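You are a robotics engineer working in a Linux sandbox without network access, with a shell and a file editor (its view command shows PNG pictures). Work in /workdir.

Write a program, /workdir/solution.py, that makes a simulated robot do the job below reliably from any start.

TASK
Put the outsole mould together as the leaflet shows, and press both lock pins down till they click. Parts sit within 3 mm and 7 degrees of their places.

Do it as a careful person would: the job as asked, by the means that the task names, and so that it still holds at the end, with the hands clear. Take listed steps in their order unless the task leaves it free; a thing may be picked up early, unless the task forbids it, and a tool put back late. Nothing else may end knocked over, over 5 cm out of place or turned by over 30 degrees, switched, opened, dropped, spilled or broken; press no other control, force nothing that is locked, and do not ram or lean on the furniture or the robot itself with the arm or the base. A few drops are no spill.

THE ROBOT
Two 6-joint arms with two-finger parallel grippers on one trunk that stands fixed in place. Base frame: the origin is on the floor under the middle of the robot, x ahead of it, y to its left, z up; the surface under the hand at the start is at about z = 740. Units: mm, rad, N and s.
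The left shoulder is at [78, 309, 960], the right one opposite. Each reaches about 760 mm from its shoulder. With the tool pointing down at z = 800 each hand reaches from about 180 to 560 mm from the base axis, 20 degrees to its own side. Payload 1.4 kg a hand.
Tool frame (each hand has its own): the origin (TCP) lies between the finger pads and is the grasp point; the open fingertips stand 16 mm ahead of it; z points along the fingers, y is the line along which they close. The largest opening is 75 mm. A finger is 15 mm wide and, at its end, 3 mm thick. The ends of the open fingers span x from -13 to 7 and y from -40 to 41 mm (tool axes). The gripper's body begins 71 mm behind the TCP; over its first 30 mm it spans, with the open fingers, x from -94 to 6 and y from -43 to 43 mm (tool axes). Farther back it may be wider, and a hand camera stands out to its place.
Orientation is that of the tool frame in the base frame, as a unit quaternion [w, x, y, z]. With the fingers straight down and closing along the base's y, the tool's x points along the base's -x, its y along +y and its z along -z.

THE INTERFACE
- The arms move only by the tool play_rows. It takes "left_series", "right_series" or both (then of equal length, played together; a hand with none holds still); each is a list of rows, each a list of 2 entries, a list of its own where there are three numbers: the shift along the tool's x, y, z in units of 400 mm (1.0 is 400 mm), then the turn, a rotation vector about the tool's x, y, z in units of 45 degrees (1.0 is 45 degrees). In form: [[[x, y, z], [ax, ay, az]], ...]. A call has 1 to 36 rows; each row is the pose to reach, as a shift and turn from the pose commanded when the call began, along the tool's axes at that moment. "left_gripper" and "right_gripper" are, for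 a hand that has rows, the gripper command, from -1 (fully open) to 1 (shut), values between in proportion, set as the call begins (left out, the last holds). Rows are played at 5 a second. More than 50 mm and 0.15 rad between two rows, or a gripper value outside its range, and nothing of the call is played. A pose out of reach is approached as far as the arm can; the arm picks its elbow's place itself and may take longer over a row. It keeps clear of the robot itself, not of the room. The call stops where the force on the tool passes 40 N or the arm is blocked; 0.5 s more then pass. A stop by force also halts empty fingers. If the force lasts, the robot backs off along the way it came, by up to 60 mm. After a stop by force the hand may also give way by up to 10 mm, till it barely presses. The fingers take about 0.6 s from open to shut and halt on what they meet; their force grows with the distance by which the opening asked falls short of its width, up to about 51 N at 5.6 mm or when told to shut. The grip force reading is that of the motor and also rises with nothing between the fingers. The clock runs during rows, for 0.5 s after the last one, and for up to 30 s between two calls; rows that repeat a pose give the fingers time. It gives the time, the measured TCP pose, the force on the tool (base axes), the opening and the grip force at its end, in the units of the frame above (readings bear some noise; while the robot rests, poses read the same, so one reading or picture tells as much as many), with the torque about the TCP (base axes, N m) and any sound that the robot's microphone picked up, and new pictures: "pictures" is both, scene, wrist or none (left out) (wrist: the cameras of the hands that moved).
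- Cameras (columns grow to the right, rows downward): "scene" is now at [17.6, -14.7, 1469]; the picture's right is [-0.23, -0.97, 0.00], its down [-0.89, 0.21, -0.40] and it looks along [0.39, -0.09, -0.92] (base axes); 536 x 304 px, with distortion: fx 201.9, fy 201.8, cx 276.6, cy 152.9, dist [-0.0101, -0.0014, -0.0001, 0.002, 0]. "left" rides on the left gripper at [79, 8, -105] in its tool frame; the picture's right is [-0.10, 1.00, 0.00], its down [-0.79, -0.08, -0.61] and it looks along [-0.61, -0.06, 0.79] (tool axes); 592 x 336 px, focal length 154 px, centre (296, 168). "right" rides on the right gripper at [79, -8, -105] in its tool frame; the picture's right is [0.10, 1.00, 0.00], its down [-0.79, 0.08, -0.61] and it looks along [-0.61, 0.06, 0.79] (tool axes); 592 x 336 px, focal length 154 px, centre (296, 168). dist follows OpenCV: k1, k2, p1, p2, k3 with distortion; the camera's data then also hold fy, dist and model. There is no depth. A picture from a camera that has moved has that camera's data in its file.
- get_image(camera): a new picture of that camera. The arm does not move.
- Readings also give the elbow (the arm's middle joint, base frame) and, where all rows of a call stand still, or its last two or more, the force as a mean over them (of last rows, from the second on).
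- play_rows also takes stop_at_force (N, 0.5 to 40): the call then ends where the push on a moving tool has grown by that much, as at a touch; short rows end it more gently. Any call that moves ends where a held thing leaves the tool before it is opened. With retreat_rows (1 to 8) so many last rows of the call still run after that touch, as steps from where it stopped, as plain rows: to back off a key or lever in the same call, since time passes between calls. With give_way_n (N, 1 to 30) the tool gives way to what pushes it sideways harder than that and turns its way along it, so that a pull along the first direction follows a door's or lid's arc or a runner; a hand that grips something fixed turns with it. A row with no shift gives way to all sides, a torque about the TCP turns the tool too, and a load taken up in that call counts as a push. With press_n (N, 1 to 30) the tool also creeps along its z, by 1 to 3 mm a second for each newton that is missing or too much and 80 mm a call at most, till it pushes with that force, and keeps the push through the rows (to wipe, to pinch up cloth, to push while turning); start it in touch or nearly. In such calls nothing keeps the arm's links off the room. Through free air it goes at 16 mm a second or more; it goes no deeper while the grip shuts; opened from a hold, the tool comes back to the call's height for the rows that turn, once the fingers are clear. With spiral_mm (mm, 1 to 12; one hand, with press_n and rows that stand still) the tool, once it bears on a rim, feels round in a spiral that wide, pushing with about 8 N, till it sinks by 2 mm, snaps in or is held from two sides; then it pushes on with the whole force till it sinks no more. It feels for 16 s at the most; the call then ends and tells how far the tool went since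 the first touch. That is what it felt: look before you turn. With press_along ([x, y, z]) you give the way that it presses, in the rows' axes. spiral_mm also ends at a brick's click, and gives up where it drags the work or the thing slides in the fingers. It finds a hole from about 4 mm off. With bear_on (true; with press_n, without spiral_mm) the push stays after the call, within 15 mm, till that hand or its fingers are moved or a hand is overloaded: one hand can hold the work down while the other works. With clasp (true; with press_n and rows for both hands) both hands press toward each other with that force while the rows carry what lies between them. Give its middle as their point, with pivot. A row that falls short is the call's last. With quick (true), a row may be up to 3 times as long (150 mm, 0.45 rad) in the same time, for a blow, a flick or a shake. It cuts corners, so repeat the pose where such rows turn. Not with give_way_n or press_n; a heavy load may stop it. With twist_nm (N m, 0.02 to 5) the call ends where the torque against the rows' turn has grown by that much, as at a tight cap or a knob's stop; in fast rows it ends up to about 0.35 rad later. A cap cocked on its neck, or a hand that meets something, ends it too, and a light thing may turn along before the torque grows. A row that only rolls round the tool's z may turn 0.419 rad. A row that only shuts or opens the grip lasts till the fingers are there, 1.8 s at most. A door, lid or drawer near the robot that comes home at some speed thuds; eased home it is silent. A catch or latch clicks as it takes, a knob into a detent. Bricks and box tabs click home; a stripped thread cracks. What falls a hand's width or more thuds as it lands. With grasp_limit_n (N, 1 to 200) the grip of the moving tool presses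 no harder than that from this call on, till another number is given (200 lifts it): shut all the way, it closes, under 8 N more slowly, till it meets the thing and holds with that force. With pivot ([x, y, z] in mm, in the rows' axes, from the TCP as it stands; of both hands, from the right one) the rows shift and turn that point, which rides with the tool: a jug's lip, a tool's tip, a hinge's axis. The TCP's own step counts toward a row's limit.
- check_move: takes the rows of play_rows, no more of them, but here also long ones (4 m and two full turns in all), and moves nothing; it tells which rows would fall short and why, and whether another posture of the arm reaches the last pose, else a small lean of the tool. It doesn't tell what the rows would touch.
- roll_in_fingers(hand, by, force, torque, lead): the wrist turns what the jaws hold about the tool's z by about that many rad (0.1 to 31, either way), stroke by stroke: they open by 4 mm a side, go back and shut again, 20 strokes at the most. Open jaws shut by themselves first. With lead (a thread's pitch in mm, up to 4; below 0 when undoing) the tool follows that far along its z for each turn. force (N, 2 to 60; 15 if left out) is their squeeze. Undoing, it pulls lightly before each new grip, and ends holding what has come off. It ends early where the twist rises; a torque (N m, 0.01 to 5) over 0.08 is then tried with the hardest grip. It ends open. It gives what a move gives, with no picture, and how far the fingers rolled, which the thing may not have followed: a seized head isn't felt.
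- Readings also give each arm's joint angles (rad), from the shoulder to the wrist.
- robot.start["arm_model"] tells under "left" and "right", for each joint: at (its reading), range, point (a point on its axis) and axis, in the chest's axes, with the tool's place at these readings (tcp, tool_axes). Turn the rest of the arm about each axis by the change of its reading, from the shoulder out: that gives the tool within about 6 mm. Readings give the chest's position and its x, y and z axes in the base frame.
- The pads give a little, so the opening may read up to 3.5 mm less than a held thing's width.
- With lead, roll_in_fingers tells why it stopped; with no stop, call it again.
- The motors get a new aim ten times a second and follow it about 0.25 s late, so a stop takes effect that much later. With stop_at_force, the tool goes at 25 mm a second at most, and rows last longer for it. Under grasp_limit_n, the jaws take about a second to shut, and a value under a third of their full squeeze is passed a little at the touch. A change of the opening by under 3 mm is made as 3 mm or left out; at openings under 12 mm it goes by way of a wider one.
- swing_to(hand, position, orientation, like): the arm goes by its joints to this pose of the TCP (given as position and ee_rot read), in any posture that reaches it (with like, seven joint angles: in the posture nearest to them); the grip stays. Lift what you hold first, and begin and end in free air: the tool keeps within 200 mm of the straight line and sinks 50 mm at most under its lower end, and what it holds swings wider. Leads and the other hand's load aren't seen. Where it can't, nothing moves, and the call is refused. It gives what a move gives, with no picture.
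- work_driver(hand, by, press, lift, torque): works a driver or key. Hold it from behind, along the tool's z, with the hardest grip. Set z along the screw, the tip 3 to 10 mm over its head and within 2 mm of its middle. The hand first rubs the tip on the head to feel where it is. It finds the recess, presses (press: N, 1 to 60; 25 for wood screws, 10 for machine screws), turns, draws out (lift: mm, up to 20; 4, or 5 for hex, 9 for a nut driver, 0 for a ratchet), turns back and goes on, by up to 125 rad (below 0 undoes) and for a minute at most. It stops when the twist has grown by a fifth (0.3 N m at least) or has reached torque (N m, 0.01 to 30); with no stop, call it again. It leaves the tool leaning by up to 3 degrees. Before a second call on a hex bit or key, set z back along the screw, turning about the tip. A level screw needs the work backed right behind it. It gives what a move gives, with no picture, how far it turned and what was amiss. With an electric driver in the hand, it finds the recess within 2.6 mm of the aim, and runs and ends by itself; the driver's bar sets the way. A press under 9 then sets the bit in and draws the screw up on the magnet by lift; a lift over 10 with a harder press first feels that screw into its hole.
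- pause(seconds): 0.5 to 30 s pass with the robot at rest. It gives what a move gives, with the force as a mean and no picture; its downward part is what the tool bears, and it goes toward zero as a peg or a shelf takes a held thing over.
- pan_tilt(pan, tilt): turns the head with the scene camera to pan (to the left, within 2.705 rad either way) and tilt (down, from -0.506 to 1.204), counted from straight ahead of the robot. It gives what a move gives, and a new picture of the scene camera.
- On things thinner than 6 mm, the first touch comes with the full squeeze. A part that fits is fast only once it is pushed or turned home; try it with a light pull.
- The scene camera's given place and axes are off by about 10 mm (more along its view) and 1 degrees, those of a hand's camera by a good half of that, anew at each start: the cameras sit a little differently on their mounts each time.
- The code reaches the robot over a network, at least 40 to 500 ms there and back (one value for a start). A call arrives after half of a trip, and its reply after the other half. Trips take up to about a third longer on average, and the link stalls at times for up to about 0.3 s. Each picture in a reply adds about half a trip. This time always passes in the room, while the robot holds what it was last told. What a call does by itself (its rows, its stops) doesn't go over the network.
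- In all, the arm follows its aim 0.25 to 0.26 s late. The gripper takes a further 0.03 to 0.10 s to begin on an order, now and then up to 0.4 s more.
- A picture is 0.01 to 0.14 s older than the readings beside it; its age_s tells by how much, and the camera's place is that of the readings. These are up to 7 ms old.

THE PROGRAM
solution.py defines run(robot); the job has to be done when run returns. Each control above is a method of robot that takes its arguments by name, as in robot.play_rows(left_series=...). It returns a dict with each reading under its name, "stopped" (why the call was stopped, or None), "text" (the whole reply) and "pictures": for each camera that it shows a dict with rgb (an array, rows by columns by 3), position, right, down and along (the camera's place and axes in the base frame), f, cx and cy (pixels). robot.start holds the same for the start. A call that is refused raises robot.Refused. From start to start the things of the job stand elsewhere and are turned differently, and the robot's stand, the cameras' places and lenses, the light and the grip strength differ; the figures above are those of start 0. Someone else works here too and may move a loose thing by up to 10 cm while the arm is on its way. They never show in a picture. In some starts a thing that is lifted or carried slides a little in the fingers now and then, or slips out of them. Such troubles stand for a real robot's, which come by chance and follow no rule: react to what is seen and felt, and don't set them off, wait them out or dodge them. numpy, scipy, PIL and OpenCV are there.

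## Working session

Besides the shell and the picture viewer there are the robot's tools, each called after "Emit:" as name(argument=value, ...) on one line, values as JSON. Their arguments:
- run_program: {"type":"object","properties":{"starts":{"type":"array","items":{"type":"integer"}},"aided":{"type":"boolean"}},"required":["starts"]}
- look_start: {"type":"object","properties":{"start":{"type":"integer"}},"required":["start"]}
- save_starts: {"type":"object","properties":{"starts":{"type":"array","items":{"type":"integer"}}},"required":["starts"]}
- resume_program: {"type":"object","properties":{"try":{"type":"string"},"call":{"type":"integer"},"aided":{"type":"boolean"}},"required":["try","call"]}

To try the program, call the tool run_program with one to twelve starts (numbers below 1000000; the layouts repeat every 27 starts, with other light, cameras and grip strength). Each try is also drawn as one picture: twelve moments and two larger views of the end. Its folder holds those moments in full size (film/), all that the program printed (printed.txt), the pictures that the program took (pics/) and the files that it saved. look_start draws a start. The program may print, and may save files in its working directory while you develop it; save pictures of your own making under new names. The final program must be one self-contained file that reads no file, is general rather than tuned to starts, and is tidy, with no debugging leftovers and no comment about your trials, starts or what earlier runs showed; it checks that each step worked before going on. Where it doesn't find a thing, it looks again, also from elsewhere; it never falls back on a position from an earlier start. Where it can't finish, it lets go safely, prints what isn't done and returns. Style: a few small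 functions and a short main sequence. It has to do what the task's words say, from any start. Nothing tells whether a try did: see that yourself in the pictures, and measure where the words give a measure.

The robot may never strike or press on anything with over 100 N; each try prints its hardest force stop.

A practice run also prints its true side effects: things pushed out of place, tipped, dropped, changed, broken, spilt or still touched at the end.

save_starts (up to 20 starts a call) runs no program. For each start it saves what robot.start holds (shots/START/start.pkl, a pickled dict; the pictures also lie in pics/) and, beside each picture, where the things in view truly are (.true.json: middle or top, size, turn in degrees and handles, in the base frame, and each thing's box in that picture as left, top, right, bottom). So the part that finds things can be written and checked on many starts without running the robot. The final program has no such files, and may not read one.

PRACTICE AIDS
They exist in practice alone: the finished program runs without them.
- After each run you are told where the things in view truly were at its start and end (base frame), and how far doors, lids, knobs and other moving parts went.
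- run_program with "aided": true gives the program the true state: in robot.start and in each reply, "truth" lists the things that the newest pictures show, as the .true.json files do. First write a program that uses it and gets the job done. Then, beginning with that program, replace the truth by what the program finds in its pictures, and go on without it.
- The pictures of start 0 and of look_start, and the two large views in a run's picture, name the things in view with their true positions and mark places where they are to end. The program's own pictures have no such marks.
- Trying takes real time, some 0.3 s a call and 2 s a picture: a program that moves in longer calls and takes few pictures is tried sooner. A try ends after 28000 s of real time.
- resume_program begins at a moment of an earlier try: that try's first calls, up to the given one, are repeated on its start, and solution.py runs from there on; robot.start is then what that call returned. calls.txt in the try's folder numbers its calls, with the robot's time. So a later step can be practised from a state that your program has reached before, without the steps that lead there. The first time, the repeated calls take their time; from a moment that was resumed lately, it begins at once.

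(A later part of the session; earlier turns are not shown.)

```bash
cd /workdir; cat src/60_cell.py src/70_plan.py
```

```text
# ---------------------------------------------------------------- looking and finding

LOOSE = {'green': ['heel', 'arch', 'ball', 'toe'], 'pale': ['frame', 'lid'], 'brown': ['stocked rack', 'filler'],
         'yellow': ['stamp', 'bush'], 'red': ['lock pin'], 'copper': ['vent'], 'steel': ['guide pin']}
SURVEY = [(-300, -80), (-400, -170), (-380, 100), (-200, 110), (-100, -170),
          (220, -140), (380, -50), (280, 110), (70, 68), (-70, 68)]
ON_TABLE = np.array([3, 3, 0.2, 0.003, 0.003, 0.08])
IN_RACK = np.array([2, 2, 0.5, 0.01, 0.01, 0])
ABOUT = np.array([1, 1, 1, 1.5 * DEG, 1.5 * DEG, 1 * DEG])
ON_A_PART = np.array([3, 3, 2.5, 0.12, 0.12, 0.08])


def looking(point, distance, yaw, pitch):
    """The tool's pose and the camera's place for a look at a point just beyond the fingers."""
    axes = hand_axes(yaw, pitch)
    eye = point - axes @ (-0.29, 0, 0.956) * distance
    return pose(eye - axes @ (79, 0, -105), axes), eye


class Cell(World):
    """The robot at the table: it travels, looks and finds the parts."""

    def __init__(self, robot):
        super().__init__([Arm(robot, 'right'), Arm(robot, 'left')])
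        self.arm, self.watchers, self.eyes, self.leads = self.arms[0], [], [], []
        self.missing = [*LOOSE['green'], *LOOSE['pale'], *LOOSE['brown'], 'stamp', 'lock pin', 'lock pin']
        self.fallen, self.suspects = set(), set()
        self.add('next workplace', pose((-645, 0, 0)), np.zeros(6))

    def named(self, name):
        return [thing for thing in self.things if thing.name == name]

    def standing(self, but=None):
        return [thing for thing in self.things if not thing.holder and thing is not but]

    def obstacles(self, arm):
        load = arm.other.load
        return self.standing() + ([Thing(load.name, load.where())] if load else [])

    def path_clearance(self, arm, path, width):
        tools = [arm.root() @ chain(angles + arm.bias(arm.angles))[0] for angles in path]
        needed = min(15, arm.gap(arm.angles) - 5)
        least = min(hand_clearance(tools, {width, arm.width}, self.obstacles(arm)),
                    *(tool[2, 3] - 50 for tool in tools), *(arm.gap(angles) - needed for angles in path))
        if arm.load:
            points = np.array([moved(tool @ arm.load.pose, arm.load.corners[::3]) for tool in tools])
            least = min(least, clearance(points, np.array(3), self.standing()))
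        return least

    def travel(self, arm, tool, width=None):
        """Takes a hand to a pose, after the other hand has made room."""
        self.park(arm.other)
        self.arm, self.watchers = arm, []
        self.route(arm, tool, width)

    def route(self, arm, tool, width=None):
        """Goes up, across and down to a pose, no higher than is needed to keep clear of everything."""
        start, routes = arm.tool(), []
        for height, pull in itertools.product((0, 20, 45, 75, 110, 150), (0, 0.3, 0.7)):
            level = max(start[2, 3], tool[2, 3]) + height
            above = [raised(end, level - end[2, 3]) for end in (start, tool)]
            first, last = (arm.nearest(end) for end in above)
            middle = (first + last) / 2
            middle[1:4] += pull * (arm.rest - middle)[1:4]
            path = [first] + arm.sweep(first, middle, 12) + arm.sweep(middle, last, 12)
            routes.append((self.path_clearance(arm, path, width or arm.width), above, first, middle, last))
            if routes[-1][0] > 22:
                break
        room, above, first, middle, last = max(routes, key=lambda route: route[0] - route[1][0][2, 3] / 50)
        if room < 0:
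            raise Trouble(f'the {arm.name} hand has no free way')
        arm.follow([*arm.line(start, above[0], 20), first, *arm.sweep(first, middle), *arm.sweep(middle, last), last,
                    last, *arm.line(above[1], tool, 12)], width)

    def park(self, arm):
        if norm(arm.angles - arm.rest) > 0.1:
            self.route(arm, arm.tool(arm.rest))

    def picture(self, arm):
        reply = arm.play([arm.aim], pictures='wrist')
        self.age(arm)
        return View(arm, reply['pictures'][arm.name])

    def look(self, arm, view=None):
        """Takes a picture and fits to it all that is known and near."""
        view = view or self.picture(arm)
        things = [thing for thing in self.things if thing.prisms[0].tone
                  and norm(thing.where()[:3, 3] - view.camera[:3, 3]) < 300 + 2 * thing.extent[0]]
        view.shares = dict.fromkeys(self.things, -1)
        if things:
            shares, kept = self.observe(view, things, least=0.62)
            if not kept:
                self.doubt((arm, 'wobble'), 3 * ARM_ERRORS['wobble'])
                shares, _ = self.observe(view, things)
            view.shares.update(zip(things, shares))
        for thing, share in view.shares.items():
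            if share > 0.5:
                self.suspects.discard(thing)
            elif 0 <= share < 0.15:
                self.suspects.add(thing)
        return view

    def reconsider(self, view, thing, where):
        """Takes a thing to stand at another pose if that fits the picture better."""
        before = thing.pose, self.covariance.copy()
        thing.pose = where
        self.doubt(thing, ABOUT, afresh=True)
        (share,), kept = self.observe(view, [thing], least=max(view.shares[thing] + 0.1, 0.3))
        if kept:
            view.shares[thing] = share
        else:
            thing.pose, self.covariance = before

    def look_at(self, point, distance, arms=None):
        """Looks at a point from the best place near this distance, and not from where it did lately."""
        point, options = np.array(point, float), []
        for arm in arms or self.arms:
            for turn, pitch, farther in itertools.product((0, -25, 25, -55, 55), range(-30, 51, 10), (0, 40, 100, 180)):
                tool, eye = looking(point, distance + farther, arm.bearing(point) + turn * DEG, pitch * DEG)
                again = sum(max(0.8 - norm(unit(eye - point) - unit(before - point)), 0)
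                            for before, aim in self.eyes[-12:] if norm(point - aim) < 30)
                cost = farther / 50 + ((pitch + 10) / 35) ** 2 + (arm is not self.arm) + 6 * again
                options.append((cost + arm.strain(tool), arm, tool, eye))
        round_it = point + np.array([(0, 0, 0), (22, 0, -6), (-22, 0, -6), (0, 22, -6), (0, -22, -6)])
        others = [thing for thing in self.standing() if clearance(point[None] * (1, 1, 0) + 15 * UP, np.zeros(1), [thing]) > 0]
        options = [(cost + hidden(round_it, eye, others) @ (6, 1, 1, 1, 1), arm, tool, eye)
                   for cost, arm, tool, eye in sorted(options, key=lambda option: option[0])[:120] if cost < np.inf]
        for _, arm, tool, eye in sorted(options, key=lambda option: option[0]):
            if hand_clearance([tool], {OPEN}, self.standing()) > 12:
                self.eyes.append((eye, point))
                self.travel(arm, tool, OPEN)
                return self.look(arm)
        raise Trouble('no hand can look there')

    def watch(self, arm):
        """Sends the other hand to look at this one's load from the side, until one of them travels."""
        watcher, point, options = arm.other, arm.load.where()[:3, 3], []
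        if self.watchers:
            return
        for distance, turn, pitch in itertools.product(range(230, 351, 30), range(-40, 41, 10), range(20, 61, 10)):
            tool = looking(point, distance, watcher.bearing(point) + turn * DEG, pitch * DEG)[0]
            cost = watcher.strain(tool) + 12 * (tool[:3, 1] @ arm.tool()[:3, 1]) ** 2 - 6 * tool[2, 2] + distance / 15
            if cost < np.inf:
                room = min(hand_clearance([tool], {0}, self.obstacles(watcher)), watcher.gap(watcher.solve(tool)) - 10)
                options.append((cost + max(32 - room, 0), tool))
        for _, tool in sorted(options, key=lambda option: option[0])[:3]:
            with contextlib.suppress(Trouble):
                self.route(watcher, tool, 0)
                self.watchers = [watcher]
                return
        self.park(watcher)

    def find_mould(self, arm):
        """Finds the fixed base and learns the arm's errors from a few views of it."""
        for aside in (0, 60, -60):
            self.travel(arm, pose((-40 * arm.side + aside, -100, 240), hand_axes((90 - 15 * arm.side) * DEG, 15 * DEG)))
            view = self.picture(arm)
            if self.find_fingers(view) > 0.5 and self.find_base(view):
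                break
        else:
            raise Trouble(f'the {arm.name} camera does not find the base')
        views = []
        for x, y, z, yaw, pitch in ((20, -100, 190, 15, 40), (100, -70, 150, -15, 20), (110, -130, 130, 55, 25),
                                    (40, -110, 120, 0, 30)):
            tool = pose((-arm.side * x, y, z), hand_axes((90 - arm.side * yaw) * DEG, pitch * DEG))
            if arm.strain(tool) < np.inf:
                self.travel(arm, tool)
                views.append(self.picture(arm))
                self.observe(views[-1], [self.base, None])
        return views

    def find_leaflet(self, views):
        turns = np.arange(-24, 25) * DEG
        score, foot = views[0].search('leaflet foot', pose((0, 160, 0)), (0, 160), 160, turns, [self.base], views[1:])[0]
        if score < 0.1:
            raise Trouble('the leaflet is not to be seen')
        self.add('leaflet', foot @ pose(axes=rot_x(75 * DEG)), np.zeros(6))

    def get_ready(self):
        """Finds the mould with each hand, what stands in the way, and the parts."""
        right, left = self.arms
        views = self.find_mould(right)
        self.add('robot', right.root() @ inverse(right.shoulder), np.zeros(6))
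        self.find_leaflet(views + self.find_mould(left))
        self.survey(self.missing)

    def recognise(self, view, names, spot, radius):
        """The name and pose of the part that fits best near the spot, if any does."""
        fits = [(1.05, None, None)]
        for name in set(names):
            for rest in rests(name) if name in self.fallen or name in RACK_SEATS else rests(name)[:1]:
                turns = [0] if name in ROUND and abs(rest[2, 2]) > 0.5 else np.arange(0, 360, 5) * DEG
                matches = view.search(name, pose(spot) @ rest, spot, radius, turns, self.standing())
                for _ in range(4):
                    if matches and matches[0][0] > 0.15:
                        score, where = matches[0]
                        thing = self.add(name, where, ON_A_PART if spot[2] else ON_TABLE)
                        fits.append((min(0.25 + score / 2, 0.65) + self.observe(view, [thing], least=2)[0][0], name, where))
                        self.remove(thing)
                        matches = [match for match in matches if norm(twist_between(where, match[1])[3:]) > 0.6]
        return max(fits, key=lambda fit: fit[0])[1:]

    def forget(self, thing):
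        """Counts a part as missing, to be looked for first where it was."""
        self.note(moved(thing.where(), thing.middle)[:2], [thing.name], 300 if thing.extent[0] > 100 else 160)
        self.missing.append(thing.name)
        self.remove(thing)

    def note(self, spot, names, distance):
        self.leads.append({'spot': spot, 'names': names, 'distance': distance, 'looks': 0})

    def rack_places(self, name):
        depth = 20 if name == 'guide pin' else 7
        return [self.named('rack')[0].pose @ pose((x, 0, RACK_TOP - depth)) for x in RACK_SEATS.get(name, ())]

    def stock_rack(self, view, where):
        """Expects the small parts in the rack's seats; the rack counts as found only if the bush is seen there."""
        things = [self.add('rack', where, ON_TABLE)]
        self.observe(view, things)
        things += [self.add(name, place, IN_RACK) for name in RACK_SEATS for place in self.rack_places(name)]
        if self.observe(view, self.named('bush'))[0][0] < 0.45:
            self.missing.append('stocked rack')
            for thing in things:
                self.remove(thing)

    def ground(self, view, spot):
        """The point on top of a thing, or on the table, on which a part lies that appears at this spot."""
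        for height in range(LID_TOP, 0, -1):
            point = np.c_[view.shadow(np.array([(*spot, 8)]), height + 8), height]
            if clearance(point - 0.5 * UP, np.zeros(1), self.standing()) < 0:
                return point[0]
        return np.r_[spot, 0]

    def follow_blobs(self, view, aim):
        """Recognises the missing things that are near enough in this view, and notes the rest for a closer look."""
        for tone, kinds in LOOSE.items():
            blobs = view.blobs(tone, self.standing()) if set(kinds) & set(self.missing) else []
            for area, spot in sorted(blobs, key=lambda blob: -blob[0]):
                names = [name for name in kinds if (name in self.missing or tone == 'green')
                         and 0.25 < area / cv2.contourArea(np.float32(SHAPES[name][0].outline)) < 12]
                if clearance(np.array([(*spot, 9)]), np.array(8), self.standing()) < 0:
                    names = [name for name in names if name in self.fallen]
                if not set(names) & set(self.missing):
                    continue
                large = area > 2500 and tone != 'green'
                ground = self.ground(view, spot) if set(names) & self.fallen else np.r_[spot, 0]
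                spot = ground[:2]
                near = norm(ground - view.camera[:3, 3]) < (380 if large else 230) or norm(spot - aim) < 25
                name, where = self.recognise(view, names, ground, 60 if large else 16) if near else (None, None)
                if name in self.missing:
                    self.missing.remove(name)
                    if name == 'stocked rack':
                        self.stock_rack(view, where)
                    else:
                        self.observe(view, [self.add(name, where, ON_A_PART if ground[2] else ON_TABLE)])
                if (not name or name in self.missing) and all(norm(spot - lead['spot']) > 25 for lead in self.leads):
                    self.note(spot, names, 300 if large else 160)

    def survey(self, wanted):
        """Looks over the table until none of the wanted parts is missing; tells whether that came about."""
        spots = list(SURVEY)
        for _ in range(50):
            if not set(wanted) & set(self.missing):
                break
            leads = [lead for lead in self.leads if lead['looks'] < (2 if spots else 3) and set(lead['names']) & set(self.missing) & set(wanted)
                     and (lead['distance'] > 200 or self.named('rack'))
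                     and all(norm(lead['spot'] - moved(thing.pose, thing.middle)[:2]) > 20 for thing in self.standing())]
            if leads:
                lead = min(leads, key=lambda lead: 1000 * lead['looks'] + norm(lead['spot'] - self.arm.tool()[:2, 3]))
                lead['looks'] += 1
                spot, distance = lead['spot'], lead['distance']
            elif spots:
                spot, distance = np.array(spots.pop(0)), 280
            else:
                break
            try:
                self.follow_blobs(self.look_at((*spot, 12), distance), spot)
            except Trouble:
                continue
        self.leads = []
        return not set(wanted) & set(self.missing)

    def peek(self, name):
        """Looks for a round part that stands so close behind the base that only its shaded far rim shows."""
        prism, wall = SHAPES[name][0], self.base.extent[1]
        radius, spots, self.eyes = prism.outline[0, 0], [], []
        for x in (100, 50, 0, -50, -100):
            view = self.look_at((x, wall + 10, prism.top - 6), 170)
            rim = np.argwhere(view.plan_view('brown', (0, 0), 150, prism.top, 1, self.standing()) > 0)[:, ::-1] - 150
            rim = rim[(rim[:, 1] > wall) & (rim[:, 1] < wall + 3 * radius)]
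            if len(rim) > 8:
                rim = rim[rim[:, 1] > rim[:, 1].max() - 2.5]
                spots.append((rim[:, 0].mean(), max(rim[:, 1].max() + 1.5 - radius, wall + radius), 0))
        if spots:
            self.missing.remove(name)
            self.add(name, pose(np.median(spots, 0)), ON_TABLE / 2)


# ---------------------------------------------------------------- choosing a grip

FINGER_CORNERS = np.array([(7, 0, 16), (-8, 0, 16), (-12.8, 0, 13), (-42.6, 0, -34)])
HANDLES = {'heel': (0, 1), 'lid': (1,), 'lock pin': (0, 1)}
PAD = np.array([0, 0, 12])
ROD_PADS = ((1, 0, 13), (-4, 0, 12), (-4, 0, 13.5), (-1, 0, 9.5), (-7, 0, 13.5), (4, 0, 13.5))
Grips = collections.namedtuple('Grips', 'tools widths costs')
Hold = collections.namedtuple('Hold', 'cost arm grip width opening start goal seat')


def closing_lines(prism, askew):
    """Middle, heading, width and cost of the lines along which the fingers meet two opposite faces."""
    loops = [prism.outline] + [hole for hole in prism.holes if np.ptp(hole) > 30]
    starts, ends = np.vstack(loops), np.vstack([np.roll(loop, -1, 0) for loop in loops])
    moments = cv2.moments(np.float32(prism.outline))
    centre = np.array([moments['m10'], moments['m01']]) / moments['m00']
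    for yaw, offset in itertools.product(np.arange(0, 180, 5) * DEG, (0, -4, 4, -10, 10, -18, 18, -26, 26)):
        ahead, across = rot_z(yaw)[:2, :2].T
        before, after = (starts - centre) @ ahead - offset, (ends - centre) @ ahead - offset
        k = (before > 0) != (after > 0)
        points = starts[k] + (ends - starts)[k] * (before[k] / (before - after)[k])[:, None]
        slants = np.arctan((ends - starts)[k] @ across / (after - before)[k]) / DEG
        order = np.argsort(points @ across)
        for first, second in {(0, 1), (len(order) - 2, len(order) - 1), (0, len(order) - 1)} if k.any() else ():
            pair = order[[first, second]]
            middle, width = points[pair].mean(0), norm(np.diff(points[pair], axis=0))
            if np.abs(slants[pair]).max() < 16 and abs(slants[pair].mean()) < askew and width < 64:
                yield middle, yaw, width, np.square(slants[pair] / 10).sum() + norm(middle - centre) / 15


@functools.lru_cache(maxsize=None)
def grips(name):
    """All the ways to hold a part, as poses of the tool in its frame."""
    found = []
    for prism in [SHAPES[name][k] for k in HANDLES.get(name, (0,))]:
        lines = closing_lines(prism, 16 if name in PLATE_X else 3)
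        lines = [((0, 0), 0, 2 * prism.outline[0, 0], 0)] if name in ROUND else lines
        overlaps = [overlap for overlap in (6.5, 8.3, 10.5, 14, 18) if overlap < prism.top - prism.bottom - 1.5][-3:]
        for (middle, yaw, width, cost), pitch in itertools.product(lines, np.arange(-45, 56, 5) * DEG):
            for turn, overlap in itertools.product((0,) if name in ROUND else (0, math.pi), overlaps):
                axes = hand_axes(yaw + turn, pitch)
                corners = FINGER_CORNERS @ axes.T
                place = np.r_[middle - (axes @ (-1, 0, 16 - overlap / 2))[:2], prism.top - overlap - corners[:, 2].min()]
                found.append((pose(place, axes), width, cost + 15 / overlap))
        if name in ROUND:
            heights = [*np.arange(max((prism.bottom + prism.top) / 2, prism.top - 12), prism.bottom + 5, -12)]
            heights += [prism.top - 3] * (name == 'vent')
            for pitch, pad in itertools.product(np.arange(40, 141, 5) * DEG, ROD_PADS):
                for axes, height in itertools.product((hand_axes(0, pitch), hand_axes(0, -pitch)), heights):
                    cost = 2 + pad[2] / 5 + (SHAPES[name][0].top - height) / 30
                    found.append((pose(UP * height - axes @ pad, axes), lines[0][2], cost))
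        if name == 'stamp':
            for pitch, touching in itertools.product(np.arange(15, 41, 2.5) * DEG, (4, 5, 6.5, 8)):
                axes, pad = hand_axes(0, pitch), (7 - touching * math.sin(pitch), 0, 7)
                found.append((pose(UP * prism.top - axes @ pad, axes), lines[0][2], 100 / touching))
    return Grips(*(np.array(column) for column in zip(*found)))


class Site:
    """What it costs each arm to hold a thing at one place, for each grip and each stance that it allows.

    A round part allows any turn about its axis. A lying rod may also be taken askew, as the pads swivel
    it into line. Collisions are looked for only when a stance is about to be chosen.
    """

    def __init__(self, cell, thing, where, seat=None):
        self.arms, self.grips, self.seat = cell.arms, grips(thing.name), seat
        self.obstacles, self.checked = cell.standing(but=thing) + [Thing(thing.name, where)], set()
        self.slack = 2.2 if thing.name in ('stamp', 'vent') else 0
        lying = abs(where[2, 2]) < 0.3
        spins = np.arange(0, 360, 15) * DEG if thing.name in ROUND else [0]
        swivels = np.array([0, -20, 20, -40, 40] if lying and where is thing.pose else [0]) * DEG
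        self.stances = [(where @ pose(axes=rot_z(spin)), swivel) for swivel in swivels for spin in spins]
        tools = np.stack([swivelled(spun @ self.grips.tools, swivel) for spun, swivel in self.stances], 1)
        swivel, width = np.abs(np.repeat(swivels, len(spins))), self.grips.widths[:, None]
        pitch, tilt = np.arctan2(-tools[..., 2, 0], -tools[..., 2, 2]) / DEG, np.abs(tools[..., 2, 1])
        usable = (tilt < (0.55 if lying else 0.15)) & (np.abs(pitch - 5) < 62) & ((swivel == 0) | (width < 12))
        if seat and seat.name == 'lock pin':
            usable &= pitch > 0
        awkward = (pitch / 30) ** 2 + (tilt / 0.2) ** 2 + 3 * (swivel > 0) + (swivel / 0.35) ** 2
        self.costs = np.full((len(self.arms), *usable.shape), np.inf, np.float32)
        for costs, arm in zip(self.costs, self.arms):
            above = raised(tools[usable], 10 + (seat.entry if seat else 15))
            costs[usable] = np.maximum(arm.strain(tools[usable]), arm.strain(above)) + awkward[usable]
        self.least = self.costs.min(2)

    def stance(self, arm, grip):
        """The tool's pose in the best stance, and the opening that this takes."""
        spun, swivel = self.stances[self.costs[arm, grip].argmin()]
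        spare = 18 * abs(math.tan(swivel)) + (6 if self.seat and self.seat.on != 'lid' else 12)
        return swivelled(spun @ self.grips.tools[grip], swivel), self.grips.widths[grip] / math.cos(swivel) + spare

    def is_free(self, arm, grip):
        """Tells whether the best stance keeps its cost; the fingers may brush something only for the smallest parts."""
        best = self.costs[arm, grip].argmin()
        if (grip, best) in self.checked:
            return True
        self.checked.add((grip, best))
        tool, opening = self.stance(arm, grip)
        room = hand_clearance([raised(tool, height) for height in (0, 10, 20, 35)], {opening}, self.obstacles)
        if room > -self.slack:
            room = min(room, hand_clearance([tool], {self.grips.widths[grip] - 1}, self.obstacles[:-1]))
        if room < 0:
            self.costs[:, grip, best] += 12 if room > -self.slack else np.inf
            self.least[:, grip] = self.costs[:, grip].min(1)
        return room >= 0

    def cheapest(self, onward):
        """The free arm and grip that cost least here and onward, and that cost."""
        while True:
            costs = self.least + onward
            arm, grip = np.unravel_index(costs.argmin(), costs.shape)
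            if costs[arm, grip] == np.inf or self.is_free(arm, grip):
                return arm, grip, costs[arm, grip]


def swivelled(tools, angle):
    """The tool poses turned about the upright line through their pads."""
    pads, turned = tools[..., :3, 3] + tools[..., :3, :3] @ PAD, pose(axes=rot_z(angle)) @ tools
    turned[..., :3, 3] += pads - pads @ rot_z(angle).T
    return turned


def first_hold(start, stopovers, goal):
    """The first hold on the cheapest way from start to goal by two stopovers at most, or None."""
    sites = [goal, *stopovers]
    while True:
        holding = np.array([site.least for site in sites])
        left, onward = np.float32([0] + [np.inf] * len(stopovers)), []
        for _ in range(3 if stopovers else 1):
            onward.append(holding + np.float32(start.grips.costs) + left[:, None, None])
            left = np.minimum(left, (holding + onward[-1].min(0)).min((1, 2)) + 1)
        here, holds = start, []
        for costs in reversed(onward):
            arm, grip, cost = here.cheapest(costs.min(0))
            there = sites[costs[:, arm, grip].argmin()]
            if cost == np.inf and here is start:
                return None
            if cost == np.inf or not there.is_free(arm, grip):
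                break
            (first, opening), (last, _) = here.stance(arm, grip), there.stance(arm, grip)
            tool = start.grips.tools[grip]
            holds.append(Hold(cost, start.arms[arm], tool, start.grips.widths[grip], opening,
                              first @ inverse(tool), last @ inverse(tool), there.seat))
            here = there
            if here is goal:
                return holds[0]


def side_room(points, things):
    """How far the points keep from the things when seen from above, up to 25 mm."""
    flat = points * (1, 1, 0) + 8 * UP
    return min(25, *(prism.distance(moved(inverse(thing.pose), flat)).min() for thing in things for prism in thing.prisms))


def free_spots(cell, thing, rest):
    """Poses in which the thing could be put down on the table, resting thus and with room round it."""
    for x, y, turn in itertools.product(range(-280, 281, 70), (-205, -160, -110, -40), np.arange(0, 360, 30) * DEG):
        where = pose((x, y, 0), rot_z(turn)) @ rest
        corners = moved(where, thing.corners)
        if turn and thing.name in ROUND and rest[2, 2] > 0.5 or corners[:, 1].min() < TABLE_FRONT + 5:
            continue
        if side_room(corners, cell.standing(thing)) > 19:
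            yield where


def shifts(cell, thing):
    """The shifts that take a part past its neighbours; first those after which it is easiest to pick up."""
    def room(shift):
        return side_room(moved(thing.pose, thing.corners) + shift, cell.standing(thing))

    def cost(shift):
        where = pose(shift) @ thing.pose
        reach = min(norm((moved(where, thing.middle) - arm.root()[:3, 3])[:2]) for arm in cell.arms)
        return min(Site(cell, thing, where).cheapest(0)[2], 30) + max(reach - 560, 0) / 3 - room(shift)

    ways = [rot_z(turn) @ (60, 0, 0) for turn in np.arange(0, 360, 20) * DEG]
    return sorted((shift for shift in ways if thing.pose[1, 3] + shift[1] > TABLE_FRONT + 30
                   and min(room(shift * share) for share in (0.3, 0.6, 1)) > 0), key=cost)


def best_stroke(cell, thing):
    """The arm, the shift, and the first and last pose of the tool for dragging a part.

    A rod would roll from under the fingertips, so they reach over it, at its thinnest part if they can.
    """
    rod = thing.name in ROUND and thing.pose[2, 2] < 0.5
    for shift in shifts(cell, thing):
        options = []
        for rank, prism in enumerate(thing.prisms[::-1] if rod else thing.prisms):
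            corners = moved(thing.pose, corner_points([prism]))
            tip = corners[corners[:, 2] > corners[:, 2].max() - 0.5].mean(0) - 10 * rod * unit(shift)
            for arm, turn, pitch, rise, roll in itertools.product(cell.arms, range(-20, 21, 10), range(0, 66, 5), (0, 12), (-90, 90)):
                axes = [hand_axes(arm.bearing(tip) + turn * DEG, lean * DEG) @ rot_z(roll * DEG)
                        for lean in (pitch, pitch - rise / 2, pitch - rise)]
                tools = np.array([pose(tip + shift * k / 2 - axes[k] @ (0, 0, 16), axes[k]) for k in range(3)])
                strain = arm.strain(np.array([raised(tools[0], 25), *tools])).max()
                options.append((strain + pitch / 10 + rise / 10 + 5 * rank, arm, tools))
        for cost, arm, tools in sorted(options, key=lambda option: option[0]):
            if (cost < np.inf and hand_clearance(raised(tools, -3), {0}, cell.standing(thing)) > 0
                    and hand_clearance([raised(tools[0], 4)], {0}, [thing]) > 0):
                return arm, shift, tools[0], tools[2]
    raise Trouble(f'no hand can reach the {thing.name}')
```

```bash
cd /workdir; cat src/80_skills.py src/90_main.py
```

```text
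# ---------------------------------------------------------------- picking and fitting

# A seat is a place on another part. The part meets it entry mm higher up. half is half the width of
# what goes in, or below zero that of a hole which goes over a peg. Along x, apart points away from a
# neighbour, and snug to the end of the pocket against which the part is to lie; it may be lowered short
# of its place by so many mm. A lock pin's place is where its lock stops it until it is pressed.
Seat = collections.namedtuple('Seat', 'name on place entry half apart snug short', defaults=(0, 0, 0))
SEATS = [
    Seat('stamp', 'base', (*STAMP_AT, 15.5), 7.5, 5.6),
    Seat('arch', 'base', (np.mean(PLATE_X['arch']), 0, POCKET_FLOOR), 13.5, -6.8),
    Seat('heel', 'base', (np.mean(PLATE_X['heel']), 0, POCKET_FLOOR), 5, 22, apart=-1, snug=-1),
    Seat('toe', 'base', (np.mean(PLATE_X['toe']), 0, POCKET_FLOOR), 5, 28, snug=1, short=4),
    Seat('ball', 'base', (np.mean(PLATE_X['ball']), 0, POCKET_FLOOR), 5, 28, apart=1),
    Seat('filler', 'heel', (0, 0, 16), 8, -3.2, snug=-1),
    Seat('guide pin', 'base', (GUIDE_X, 0, 12), 16, 4.9),
    Seat('guide pin', 'base', (-GUIDE_X, 0, 12), 16, 4.9),
    Seat('frame', 'base', (0, 0, BASE_TOP), 40, -5.6),
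    Seat('lid', 'base', (0, 0, 50), 18, -5.6),
    Seat('bush', 'lid', (BUSH_X, 0, 0.5), 7.5, 4.8),
    Seat('vent', 'lid', (VENT_X[1], 0, 0.5), 7.5, 3.1),
    Seat('vent', 'lid', (VENT_X[0], 0, 0.5), 7.5, 3.1),
    Seat('lock pin', 'lid', (LOCK_X, 0, -7), 15, 3.4),
    Seat('lock pin', 'lid', (-LOCK_X, 0, -7), 15, 3.4)]
CAUGHT_TIP, STOPPED_TIP, LOCKED_TIP = 39.5, 35, 16
ALONG_X, ALONG_Y = np.eye(3)[:2]
AT_GRIP = np.array([0.5, 0.4, 0.3, 0.7 * DEG, 0.7 * DEG, 2 * DEG])
IN_HAND = np.array([0.1, 0.1, 0.1, 0.3 * DEG, 0.1 * DEG, 0.2 * DEG])
AT_RELEASE = np.array([1.5, 1.5, 2, 2.5 * DEG, 2.5 * DEG, 1.5 * DEG])
IN_SEAT = np.array([0.6, 0.6, 0.2, 0.003, 0.003, 0.006])
IN_PLAY = np.array([1, 1, 0.1, 0.002, 0.002, 0.008])
PUSH = 3.5


def entering(seat, goal, way, lean, shift):
    """The pose of a part that leans towards a way with its low edge at the seat's mouth, shifted from there."""
    pivot = goal[:3, 3] + seat.half * way + seat.entry * UP
    return pose(pivot + shift, rotation(np.cross(UP, way) * lean)) @ pose(-pivot) @ raised(goal, seat.entry)


def view_line(tool):
    """The level direction in which the hand's camera looks."""
    return unit(np.cross(tool[:3, 1], UP))


def clicked(sounds):
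    return 'snap' in sounds or 'click' in sounds


class Fitter(Cell):
    """Picks parts up and fits them."""

    def __init__(self, robot):
        super().__init__(robot)
        self.fitted, self.locked, self.origin = {}, set(), None

    def place_of(self, seat):
        return self.named(seat.on)[0].pose @ pose(seat.place)

    def goal_of(self, seat, stance):
        return pose(self.place_of(seat)[:3, 3] - seat.short * seat.snug * ALONG_X, stance[:3, :3])

    def loosen(self):
        """Allows for the play that the lid, with all that is in it, has on the guide pins."""
        for seat, thing in self.fitted.items():
            if 'lid' in (seat.name, seat.on):
                self.doubt(thing, IN_PLAY)

    def home_in(self, arm, target, tolerance, looks=3):
        """Moves and looks until the tool stands this near to the pose that target gives."""
        def miss():
            return norm(twist_between(arm.tool(), target())[:3] * (1, 1, 0.4))

        for _ in range(looks):
            for _ in range(4):
                arm.glide(target())
                if miss() < tolerance or miss() > 9:
                    break
            self.look(arm)
            if miss() < tolerance + 0.5:
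                break
        if miss() > 6:
            raise Trouble(f'something is in the way of the {arm.name} hand')

    def pick(self, thing, hold):
        arm, turn = hold.arm, inverse(thing.pose) @ hold.start

        def tool(height):
            return raised(thing.pose @ turn @ hold.grip, height)

        doubted = thing in self.suspects
        self.travel(arm, tool(35), hold.opening)
        if 0 <= self.look(arm).shares[thing] < 0.25:
            self.suspects.add(thing)
            self.fallen |= {thing.name} if doubted else set()
            raise Trouble(f'the {thing.name} is not where it was')
        self.home_in(arm, lambda: tool(18), 1.5)
        self.home_in(arm, lambda: tool(0), 1.2, 2)
        arm.squeeze()
        if abs(arm.width + 1 - hold.width) > 4 or arm.width < EMPTY:
            arm.grip(max(arm.width + 10, hold.opening))
            self.doubt(thing, AT_RELEASE)
            raise Trouble(f'the {thing.name} is not between the fingers')
        thing.pose = self.origin = thing.pose @ turn
        self.hand_over(thing, arm)
        off = thing.pose @ hold.grip
        thing.pose = pose((0, -off[1, 3], 0)) @ thing.pose
        self.doubt(thing, AT_GRIP * (1 + 6 * norm(turn[:2, 2])))
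        self.look(arm)
        arm.glide(raised(arm.tool(), 30))
        self.check_load(arm)

    def check_load(self, arm):
        """Sees from each camera at hand whether the held part has slid down or swung between the pads."""
        thing = arm.load
        slide = np.r_[0.4 * arm.tool()[2, :3], 0, 0, 0]
        swing = carried_twist(pose((0, 0, 10)), thing.pose) @ (0, 0, 0, 0, (2 if self.watchers else 0.5) * DEG, 0)
        slip = np.c_[slide, swing, np.diag(IN_HAND)]
        self.doubt(thing, slip)
        view = self.picture((self.watchers or [arm])[0])
        share = self.look(view.arm, view).shares[thing]
        for scale in (4, 12) if 0 <= share < 0.75 else ():
            before = self.covariance.copy()
            self.doubt(thing, scale * slip)
            if self.observe(view, [thing], least=max(0.5, share + 0.2))[1]:
                break
            self.covariance = before
        if self.watchers:
            self.look(arm)

    def ways_in(self, arm, seat, goal, line, full):
        """The directions along a line in which the held part may be drawn into a seat, best first, each with its lean."""
        grip, found = inverse(arm.load.pose), []

        def cost(way, lean):
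            tools = np.array([entering(seat, goal, way, lean, way * along - 2 * UP) @ grip for along in (-8, 3)])
            return arm.strain(tools).max() - 5 * min(hand_clearance(tools, {arm.width}, self.standing()), 0)

        for way in (line, -line):
            found.append(min(((cost(way, full * share) + 12 * (1 - share), way, full * share) for share in (1, 0.7, 0.4)),
                             key=lambda option: option[0]))
        found.sort(key=lambda option: option[0])
        return [option[1:] for option in found if option[0] <= found[0][0] + 8]

    def hover(self, arm, tool, watched):
        """Brings the held part close over its seat; tool gives the pose for a height over the seat's mouth."""
        self.loosen()
        if norm(twist_between(arm.tool(), tool(12))[:2]) > 25:
            self.travel(arm, tool(28))
            self.check_load(arm)
        if watched:
            self.watch(arm)
        arm.glide(tool(13))
        arm.settle_aim()
        self.check_load(arm)
        self.home_in(arm, lambda: tool(3), 1, 2)

    def slip_between(self, arm, seat, stance, shift, attempt):
        """Tips the held plate, slides it down along one neighbour, and rights it between the two."""
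        slot = seat._replace(entry=arm.load.prisms[0].top, half=arm.load.extent[0])
        sides = sorted(self.ways_in(arm, slot, stance, ALONG_X, 12 * DEG), key=lambda option: option[0][0])
        side, tip = sides[attempt // 2 % len(sides)]

        def tool(gap, up, lean=tip):
            where = entering(slot, self.goal_of(seat, stance), side, lean, shift - gap * side + up * UP)
            return where @ inverse(arm.load.pose)

        self.hover(arm, lambda up: tool(5, up), attempt)
        arm.creep(tool(5, -4), 1.5, (2, 3, 0.8))
        push = 1.5 * side - 2 * UP
        arm.urge([(tool(1, -6), 0 * UP, 4), (tool(-1, -9), push, 5), (tool(-1, -9, 0), push, 7)])

    def feel_in(self, arm, seat, stance, way, lean, aside, attempt):
        """Leans the held part, draws its low edge over the seat until it catches, and rights it."""
        back, apart = -min(abs(seat.half) + 3.5, 8), seat.apart * ALONG_X

        def tool(along, up, leaning=1, gap=0):
            shift = way * along + np.cross(UP, way) * aside + UP * up + apart * gap
            return entering(seat, self.goal_of(seat, stance), way, lean * leaning, shift) @ inverse(arm.load.pose)

        if seat.name == 'ball':
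            self.slip_between(arm, seat, stance, back * way, attempt)
        else:
            self.hover(arm, lambda up: tool(back, up, gap=4), attempt or seat.name == 'lid')
        down, drag = -PUSH * UP - 1.5 * apart, 0.6 * PUSH * way
        arm.urge([(tool(back, 2), -apart, 2 + 2 * abs(seat.apart)), (tool(back, -1), down, 3), (tool(3, -2), down + drag, 12)])
        arm.urge([(arm.tool(), down + drag, 1), (tool(0, -3, 0), down + 0.5 * drag, 5), (tool(0, -5, 0), -PUSH * UP, 3)])

    def sink(self, arm, seat, goal):
        """Pushes the held part down into its seat, rocking it where it sticks; tells whether it went in."""
        thing = arm.load

        def offset():
            return thing.where()[:3, 3] - goal[:3, 3]

        def tool(shift, turn=0):
            return pose(shift) @ goal @ pose(axes=rot_z(turn)) @ inverse(thing.pose)

        for _ in range(8):
            height = offset()[2]
            if norm(offset()[:2]) > 9 or height < 0.5:
                break
            arm.urge([(arm.tool(), -PUSH * UP, 1), (tool(UP * max(height - 12, -2)), -PUSH * UP, 6)])
            if offset()[2] > max(height - 3, 1):
                height = offset()[2]
                arm.urge([(tool(1.5 * way + UP * (height - 1), way[0] * DEG), 2.5 * (way - UP), 4)
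                          for way in (ALONG_Y, -ALONG_Y, ALONG_X, -ALONG_X)] + [(tool(UP * (height - 3)), -PUSH * UP, 4)])
                if offset()[2] > height - 3:
                    break
        arm.settle_aim()
        self.check_load(arm)
        return norm(offset()[:2]) < 9 and offset()[2] < max(seat.entry - 10, seat.entry / 2)

    @staticmethod
    def push_snug(arm, seat):
        """Slides the held part to the end of its seat, with the fingertips raised over the pocket's rim."""
        lift = np.clip(BASE_TOP + 2.5 - moved(arm.tool(), FINGER_CORNERS)[:, 2].min(), 0, 2.5)
        arm.creep(raised(arm.tool(), lift), 1.5, (4, 4, 0.8))
        snug = pose((3 + seat.short) * seat.snug * ALONG_X) @ arm.tool()
        arm.urge([(arm.tool(), 0 * UP, 1), (snug, seat.snug * (1 + seat.short / 4) * ALONG_X, 4 + seat.short)])
        arm.settle_aim()

    def insert(self, arm, seat, stance):
        """Feels the held part into its seat; the other hand watches the lid, and any part that missed once.

        Into a round seat it is drawn along the camera's view, in which places are least well known.
        """
        line = view_line(stance @ inverse(arm.load.pose)) if seat.name in (*ROUND, 'arch') else ALONG_Y
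        lean = math.copysign(min(12 * DEG, 1.75 / abs(seat.half)), seat.half)
        for attempt, aside in enumerate((0, 0, 0, 0) if seat.name in ('heel', 'ball') else (0, 0, 0, 1.5, -1.5, -1.5, 1.5)):
            ways = self.ways_in(arm, seat, stance, line, lean)
            self.feel_in(arm, seat, stance, *ways[attempt % len(ways)], aside, attempt)
            if self.sink(arm, seat, self.goal_of(seat, stance)):
                break
            arm.glide(raised(arm.tool(), self.place_of(seat)[2, 3] + seat.entry + 13 - arm.load.where()[2, 3]))
        else:
            raise Trouble(f'the {seat.name} does not go in')
        if seat.snug:
            self.push_snug(arm, seat)
        if seat.name == 'lid':
            self.steer(arm, lambda: raised(self.place_of(seat), 3))
            self.set_down(arm, self.place_of(seat), 2)

    def steer(self, arm, target):
        """Moves and looks until the held part stands in the pose that target gives."""
        thing = arm.load
        for _ in range(3):
            arm.glide(target() @ inverse(thing.pose), 4)
            arm.creep(target() @ inverse(thing.pose), 2.5, (0.9, 0.9, 2.5))
            self.check_load(arm)
            miss = twist_between(thing.where(), target())
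            if norm(miss[:2]) < 1.5 and norm(miss[3:5]) < 2 * DEG:
                break

    def set_down(self, arm, where, push):
        """Lowers the held part straight down to a pose; gives the height over it at which it was held up."""
        return -arm.creep(where @ inverse(arm.load.pose), push, (9, 9, 0.6))[2]

    def thread(self, arm, seat, stance):
        """Lowers a part upright into its hole in the lid; a lock pin is then centred over the base's hole.

        Jerking the lid throws the vents out, so a lock pin is eased into its lock before it is let go.
        """
        def standing(spot, tip):
            return pose((*spot[:2], tip), stance[:3, :3])

        def over_hole(tip):
            return standing(self.place_of(seat)[:3, 3], tip)

        self.loosen()
        self.travel(arm, over_hole(LID_TOP + 22) @ inverse(arm.load.pose))
        self.watch(arm)
        self.check_load(arm)
        for _ in range(5):
            self.steer(arm, lambda: over_hole(LID_TOP + 5))
            if self.set_down(arm, over_hole(LID_TOP - 7), 3) < 2.5:
                break
            self.loosen()
        else:
            return self.insert(arm, seat, stance)
        if seat.name == 'lock pin':
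            self.steer(arm, lambda: standing(seat.place, LID_TOP - 9))
            self.set_down(arm, standing(seat.place, CAUGHT_TIP), 2.5)

    def put_down(self, arm, where):
        def tool(height):
            return raised(where, height) @ inverse(arm.load.pose)

        self.travel(arm, tool(20))
        arm.settle_aim()
        self.check_load(arm)
        arm.urge([(tool(0), np.zeros(3), 5), (tool(-1.5), -1.5 * UP, 3)])
        arm.settle_aim()

    def release(self, arm):
        thing = arm.load
        self.hand_over(thing, None)
        arm.grip(min(arm.width + 8, OPEN))
        self.doubt(thing, AT_RELEASE)
        arm.glide(raised(arm.tool(), 30))
        arm.settle_aim()
        views = [self.look(eye) for eye in (*self.watchers, arm)]
        self.eyes.append((views[-1].camera[:3, 3], thing.top()))
        if 0 <= max(view.shares[thing] for view in views) < 0.3:
            self.fallen.add(thing.name)
            self.suspects.add(thing)

    def recover(self):
        """Gets the working hand empty and clear after a step that failed."""
        arm, thing = self.arm, self.arm.load
        arm.read(arm.robot.pause(seconds=1))
        if thing and arm.width < EMPTY:
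            self.hand_over(thing, None)
            self.fallen.add(thing.name)
            self.forget(thing)
        arm.settle_aim()
        arm.glide(raised(arm.tool(), max(110 - arm.tool()[2, 3], 10)))
        if arm.load:
            rest = pose(axes=thing.where()[:3, :3])
            rest = pose(axes=rot_z(heading(rest))) if rest[2, 2] > 0.8 else rest
            spots = list(free_spots(self, thing, raised(rest, -moved(rest, thing.corners)[:, 2].min())))
            spots = [self.origin] if moved(self.origin, thing.corners)[:, 2].min() < 5 else spots
            if not spots:
                raise Trouble(f'there is no room to put the {thing.name} down')
            self.put_down(arm, min(spots, key=lambda where: arm.strain(where @ inverse(thing.pose))))
            self.release(arm)

    def attempt(self, step, *arguments):
        """Gives the result of a step, or None, with the hand empty and clear again, if it fails."""
        with contextlib.suppress(Trouble):
            return step(*arguments)
        self.arm.failures.append(self.arm.angles)
        for _ in range(2):
            with contextlib.suppress(Trouble):
                return self.recover()
        return self.recover()

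    def plan(self, thing, seat):
        """The hold for the next leg of a part's way to a seat; a like seat or the table may serve for a new grip."""
        start, goal = Site(self, thing, thing.pose), Site(self, thing, self.place_of(seat), seat)
        hold = first_hold(start, [], goal)
        if not hold or hold.cost > 12:
            twins = [Site(self, thing, self.place_of(twin), twin) for twin in SEATS if twin.name == seat.name
                     and twin is not seat and twin not in self.fitted and seat.name in RACK_SEATS]
            hold = first_hold(start, twins, goal)
            if not hold or seat.name not in RACK_SEATS:
                spots = free_spots(self, thing, rests(thing.name)[0])
                hold = first_hold(start, [Site(self, thing, where) for where in spots], goal)
        return hold

    def drag(self, thing):
        """Presses the side of the shut fingertips on a part that no hand can take, and draws it to a better place."""
        def tool(end, height):
            return raised(thing.pose @ end, height)

        arm, shift, *ends = best_stroke(self, thing)
        first, last = inverse(thing.pose) @ ends
        self.travel(arm, tool(first, 25), 0)
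        self.look(arm)
        self.home_in(arm, lambda: tool(first, 6), 2)
        down, along = -5 * UP, 2 * unit(shift)
        arm.urge([(tool(first, -2), 0 * UP, 4), (tool(first, -3), down, 3), (tool(last, -3), down + along, 22)])
        arm.settle_aim()
        arm.glide(raised(arm.tool(), 25))
        thing.pose = pose(0.7 * shift) @ thing.pose

    def is_seated(self, thing, seat):
        """Tells whether a part lies in its seat; where it seems not to, it is looked at from further sides."""
        wide, high, askew = (5, 5.5, 10 * DEG) if thing.name == 'lock pin' else (3.2, 2.2, 6 * DEG)
        self.loosen()
        for _ in range(3):
            self.doubt(thing, ABOUT)
            view = self.look_at(thing.top(), 130 + thing.extent[0] / 2)
            self.reconsider(view, thing, self.place_of(seat))
            twist = twist_between(self.place_of(seat), thing.pose)
            upright = thing.pose[2, 2] > math.cos(askew) and (thing.name in ROUND or abs(twist[5]) < askew)
            if view.shares[thing] > 0.2 and norm(twist[:2]) < wide and twist[2] < high and upright:
                return True
        return False

    def press(self, pin):
        """Presses a lock pin with the shut fingertips, harder and harder; tells whether it is home."""
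        def tool(axes, tip):
            return pose((*pin.top()[:2], tip + pin.prisms[0].top) - axes @ FINGERTIP, axes)

        options = [(arm, hand_axes(arm.bearing(pin.pose[:3, 3]), pitch * DEG), pitch)
                   for arm in self.arms for pitch in range(10, 50, 5)]
        arm, axes, _ = min(options, key=lambda option: option[0].strain(tool(option[1], 50)) + option[2] / 5)
        self.travel(arm, tool(axes, pin.pose[2, 3] + 20), 0)
        arm.settle_aim()
        self.look(arm)
        self.home_in(arm, lambda: tool(axes, pin.pose[2, 3] + 7), 1)
        arm.heard, touch, force = '', tool(axes, pin.pose[2, 3] - 1), np.zeros(3)
        with contextlib.suppress(Trouble):
            arm.urge([(touch, force, 5)])
            while force[2] > -50 and not clicked(arm.heard):
                drift = (arm.tool() - touch)[:3, 3]
                touch, before, force = raised(touch, drift[2]), force, force - 3 * UP - drift * (0.25, 0.25, 0)
                arm.urge([(touch, before, 1), (touch, force, 3)])
            arm.urge([(touch, force, 1), (arm.tool(), 0 * UP, 1 + int(norm(force) / 3))])
        arm.settle_aim()
        arm.glide(tool(axes, 55))
        pin.pose = pose((*pin.pose[:2, 3], LOCKED_TIP if clicked(arm.heard) else STOPPED_TIP))
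        self.doubt(pin, 2 * ABOUT)
        self.reconsider(self.look(arm), pin, pose((*pin.pose[:2, 3], LOCKED_TIP)))
        return clicked(arm.heard) or pin.pose[2, 3] < LOCKED_TIP + 2

    def loose(self, names):
        return [thing for thing in self.things if thing.name in names and thing not in self.fitted.values()]

    def search_seats(self, name):
        """Looks whether a part that fell has gone into a seat for its kind, in the rack or in the mould."""
        for where in self.rack_places(name) + [self.place_of(seat) for seat in SEATS if seat.name == name]:
            if name in self.missing and all(norm((thing.pose - where)[:2, 3]) > 10 for thing in self.named(name)):
                thing = self.add(name, where, IN_RACK)
                if self.look_at(thing.top(), 140 + thing.extent[0] / 2).shares[thing] > 0.45:
                    self.missing.remove(name)
                else:
                    self.remove(thing)

    def locate(self, seat):
        """Finds the part for a seat afresh, as it may have been moved or mistaken for a like one."""
        def nearest():
            return min(self.loose([seat.name]), key=lambda thing: norm(thing.pose[:2, 3] - self.place_of(seat)[:2, 3]))

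        doubtful, wanted = set(self.suspects), [seat.name]
        if self.loose([seat.name]) and seat.name not in RACK_SEATS:
            doubtful.add(nearest())
        for thing in self.loose([seat.name for seat in SEATS]):
            on_table = moved(thing.pose, thing.corners)[:, 2].min() < 5
            if thing in doubtful and on_table or thing in self.suspects and thing.name == seat.name in self.fallen:
                self.forget(thing)
                wanted.append(thing.name)
        for _ in range(4):
            if seat.name in self.fallen:
                self.attempt(self.search_seats, seat.name)
            self.survey(wanted)
            if 'stamp' in self.missing:
                self.attempt(self.peek, 'stamp')
            if self.loose([seat.name]):
                return nearest()
            wanted = [seat.name]
            for thing in self.loose(LOOSE['green'] if seat.name in LOOSE['green'] else []):
                self.forget(thing)
        raise Trouble(f'the {seat.name} is not to be found')

    def carry(self, thing, seat):
        """Takes a part to its seat, or one leg of the way."""
        hold = self.plan(thing, seat)
        if not hold:
            return self.drag(thing)
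        self.pick(thing, hold)
        if hold.seat:
            (self.thread if seat.on == 'lid' else self.insert)(hold.arm, hold.seat, hold.goal)
        else:
            self.put_down(hold.arm, hold.goal)
        self.release(hold.arm)

    def accept(self, thing, seat):
        """Counts a part as fitted if it is seen to lie in its seat."""
        near = norm((thing.pose - self.place_of(seat))[:2, 3]) < 15
        if near and thing.pose[2, 2] > 0.8 and self.is_seated(thing, seat):
            self.fitted[seat] = thing
            if seat.name != 'lock pin':
                thing.pose = self.place_of(seat)
                self.doubt(thing, IN_SEAT, afresh=True)

    def bring(self, thing, seat):
        self.accept(thing, seat)
        if seat not in self.fitted:
            self.carry(thing, seat)
            self.accept(thing, seat)

    def fit(self, seat):
        for arm in self.arms:
            arm.failures = []
        for _ in range(10):
            self.attempt(self.bring, self.locate(seat), seat)
            if seat in self.fitted:
                return
        raise Trouble(f'the {seat.name} is not in its place')

    def mend(self):
        """Looks whether the parts in the lid are still there, and puts back any that was shaken out."""
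        for seat in SEATS:
            if seat.on == 'lid' and seat.name != 'lock pin':
                thing = self.fitted[seat]
                if not self.is_seated(thing, seat):
                    self.fallen.add(thing.name)
                    self.forget(self.fitted.pop(seat))
                    self.fit(seat)

    def lock(self, seat):
        for _ in range(3):
            if self.attempt(self.press, self.fitted[seat]):
                return self.locked.add(seat)
        raise Trouble('a lock pin does not click')


# ---------------------------------------------------------------- the job

LOCKS = [seat for seat in SEATS if seat.name == 'lock pin']


def assemble(cell):
    cell.get_ready()
    for seat in SEATS:
        cell.fit(seat)
    cell.mend()
    for seat in LOCKS:
        cell.lock(seat)
    cell.mend()


def run(robot):
    cell = Fitter(robot)
    try:
        assemble(cell)
    except Trouble as trouble:
        unfitted = [seat.name for seat in SEATS if seat not in cell.fitted]
        print(f'Not finished, as {trouble}. Not in place: {", ".join(unfitted) or "nothing"}. '
              f'Lock pins not pressed home: {len(LOCKS) - len(cell.locked)}.')
        with contextlib.suppress(Trouble):
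            cell.recover()
    with contextlib.suppress(Trouble):
        cell.park(cell.arm)
```

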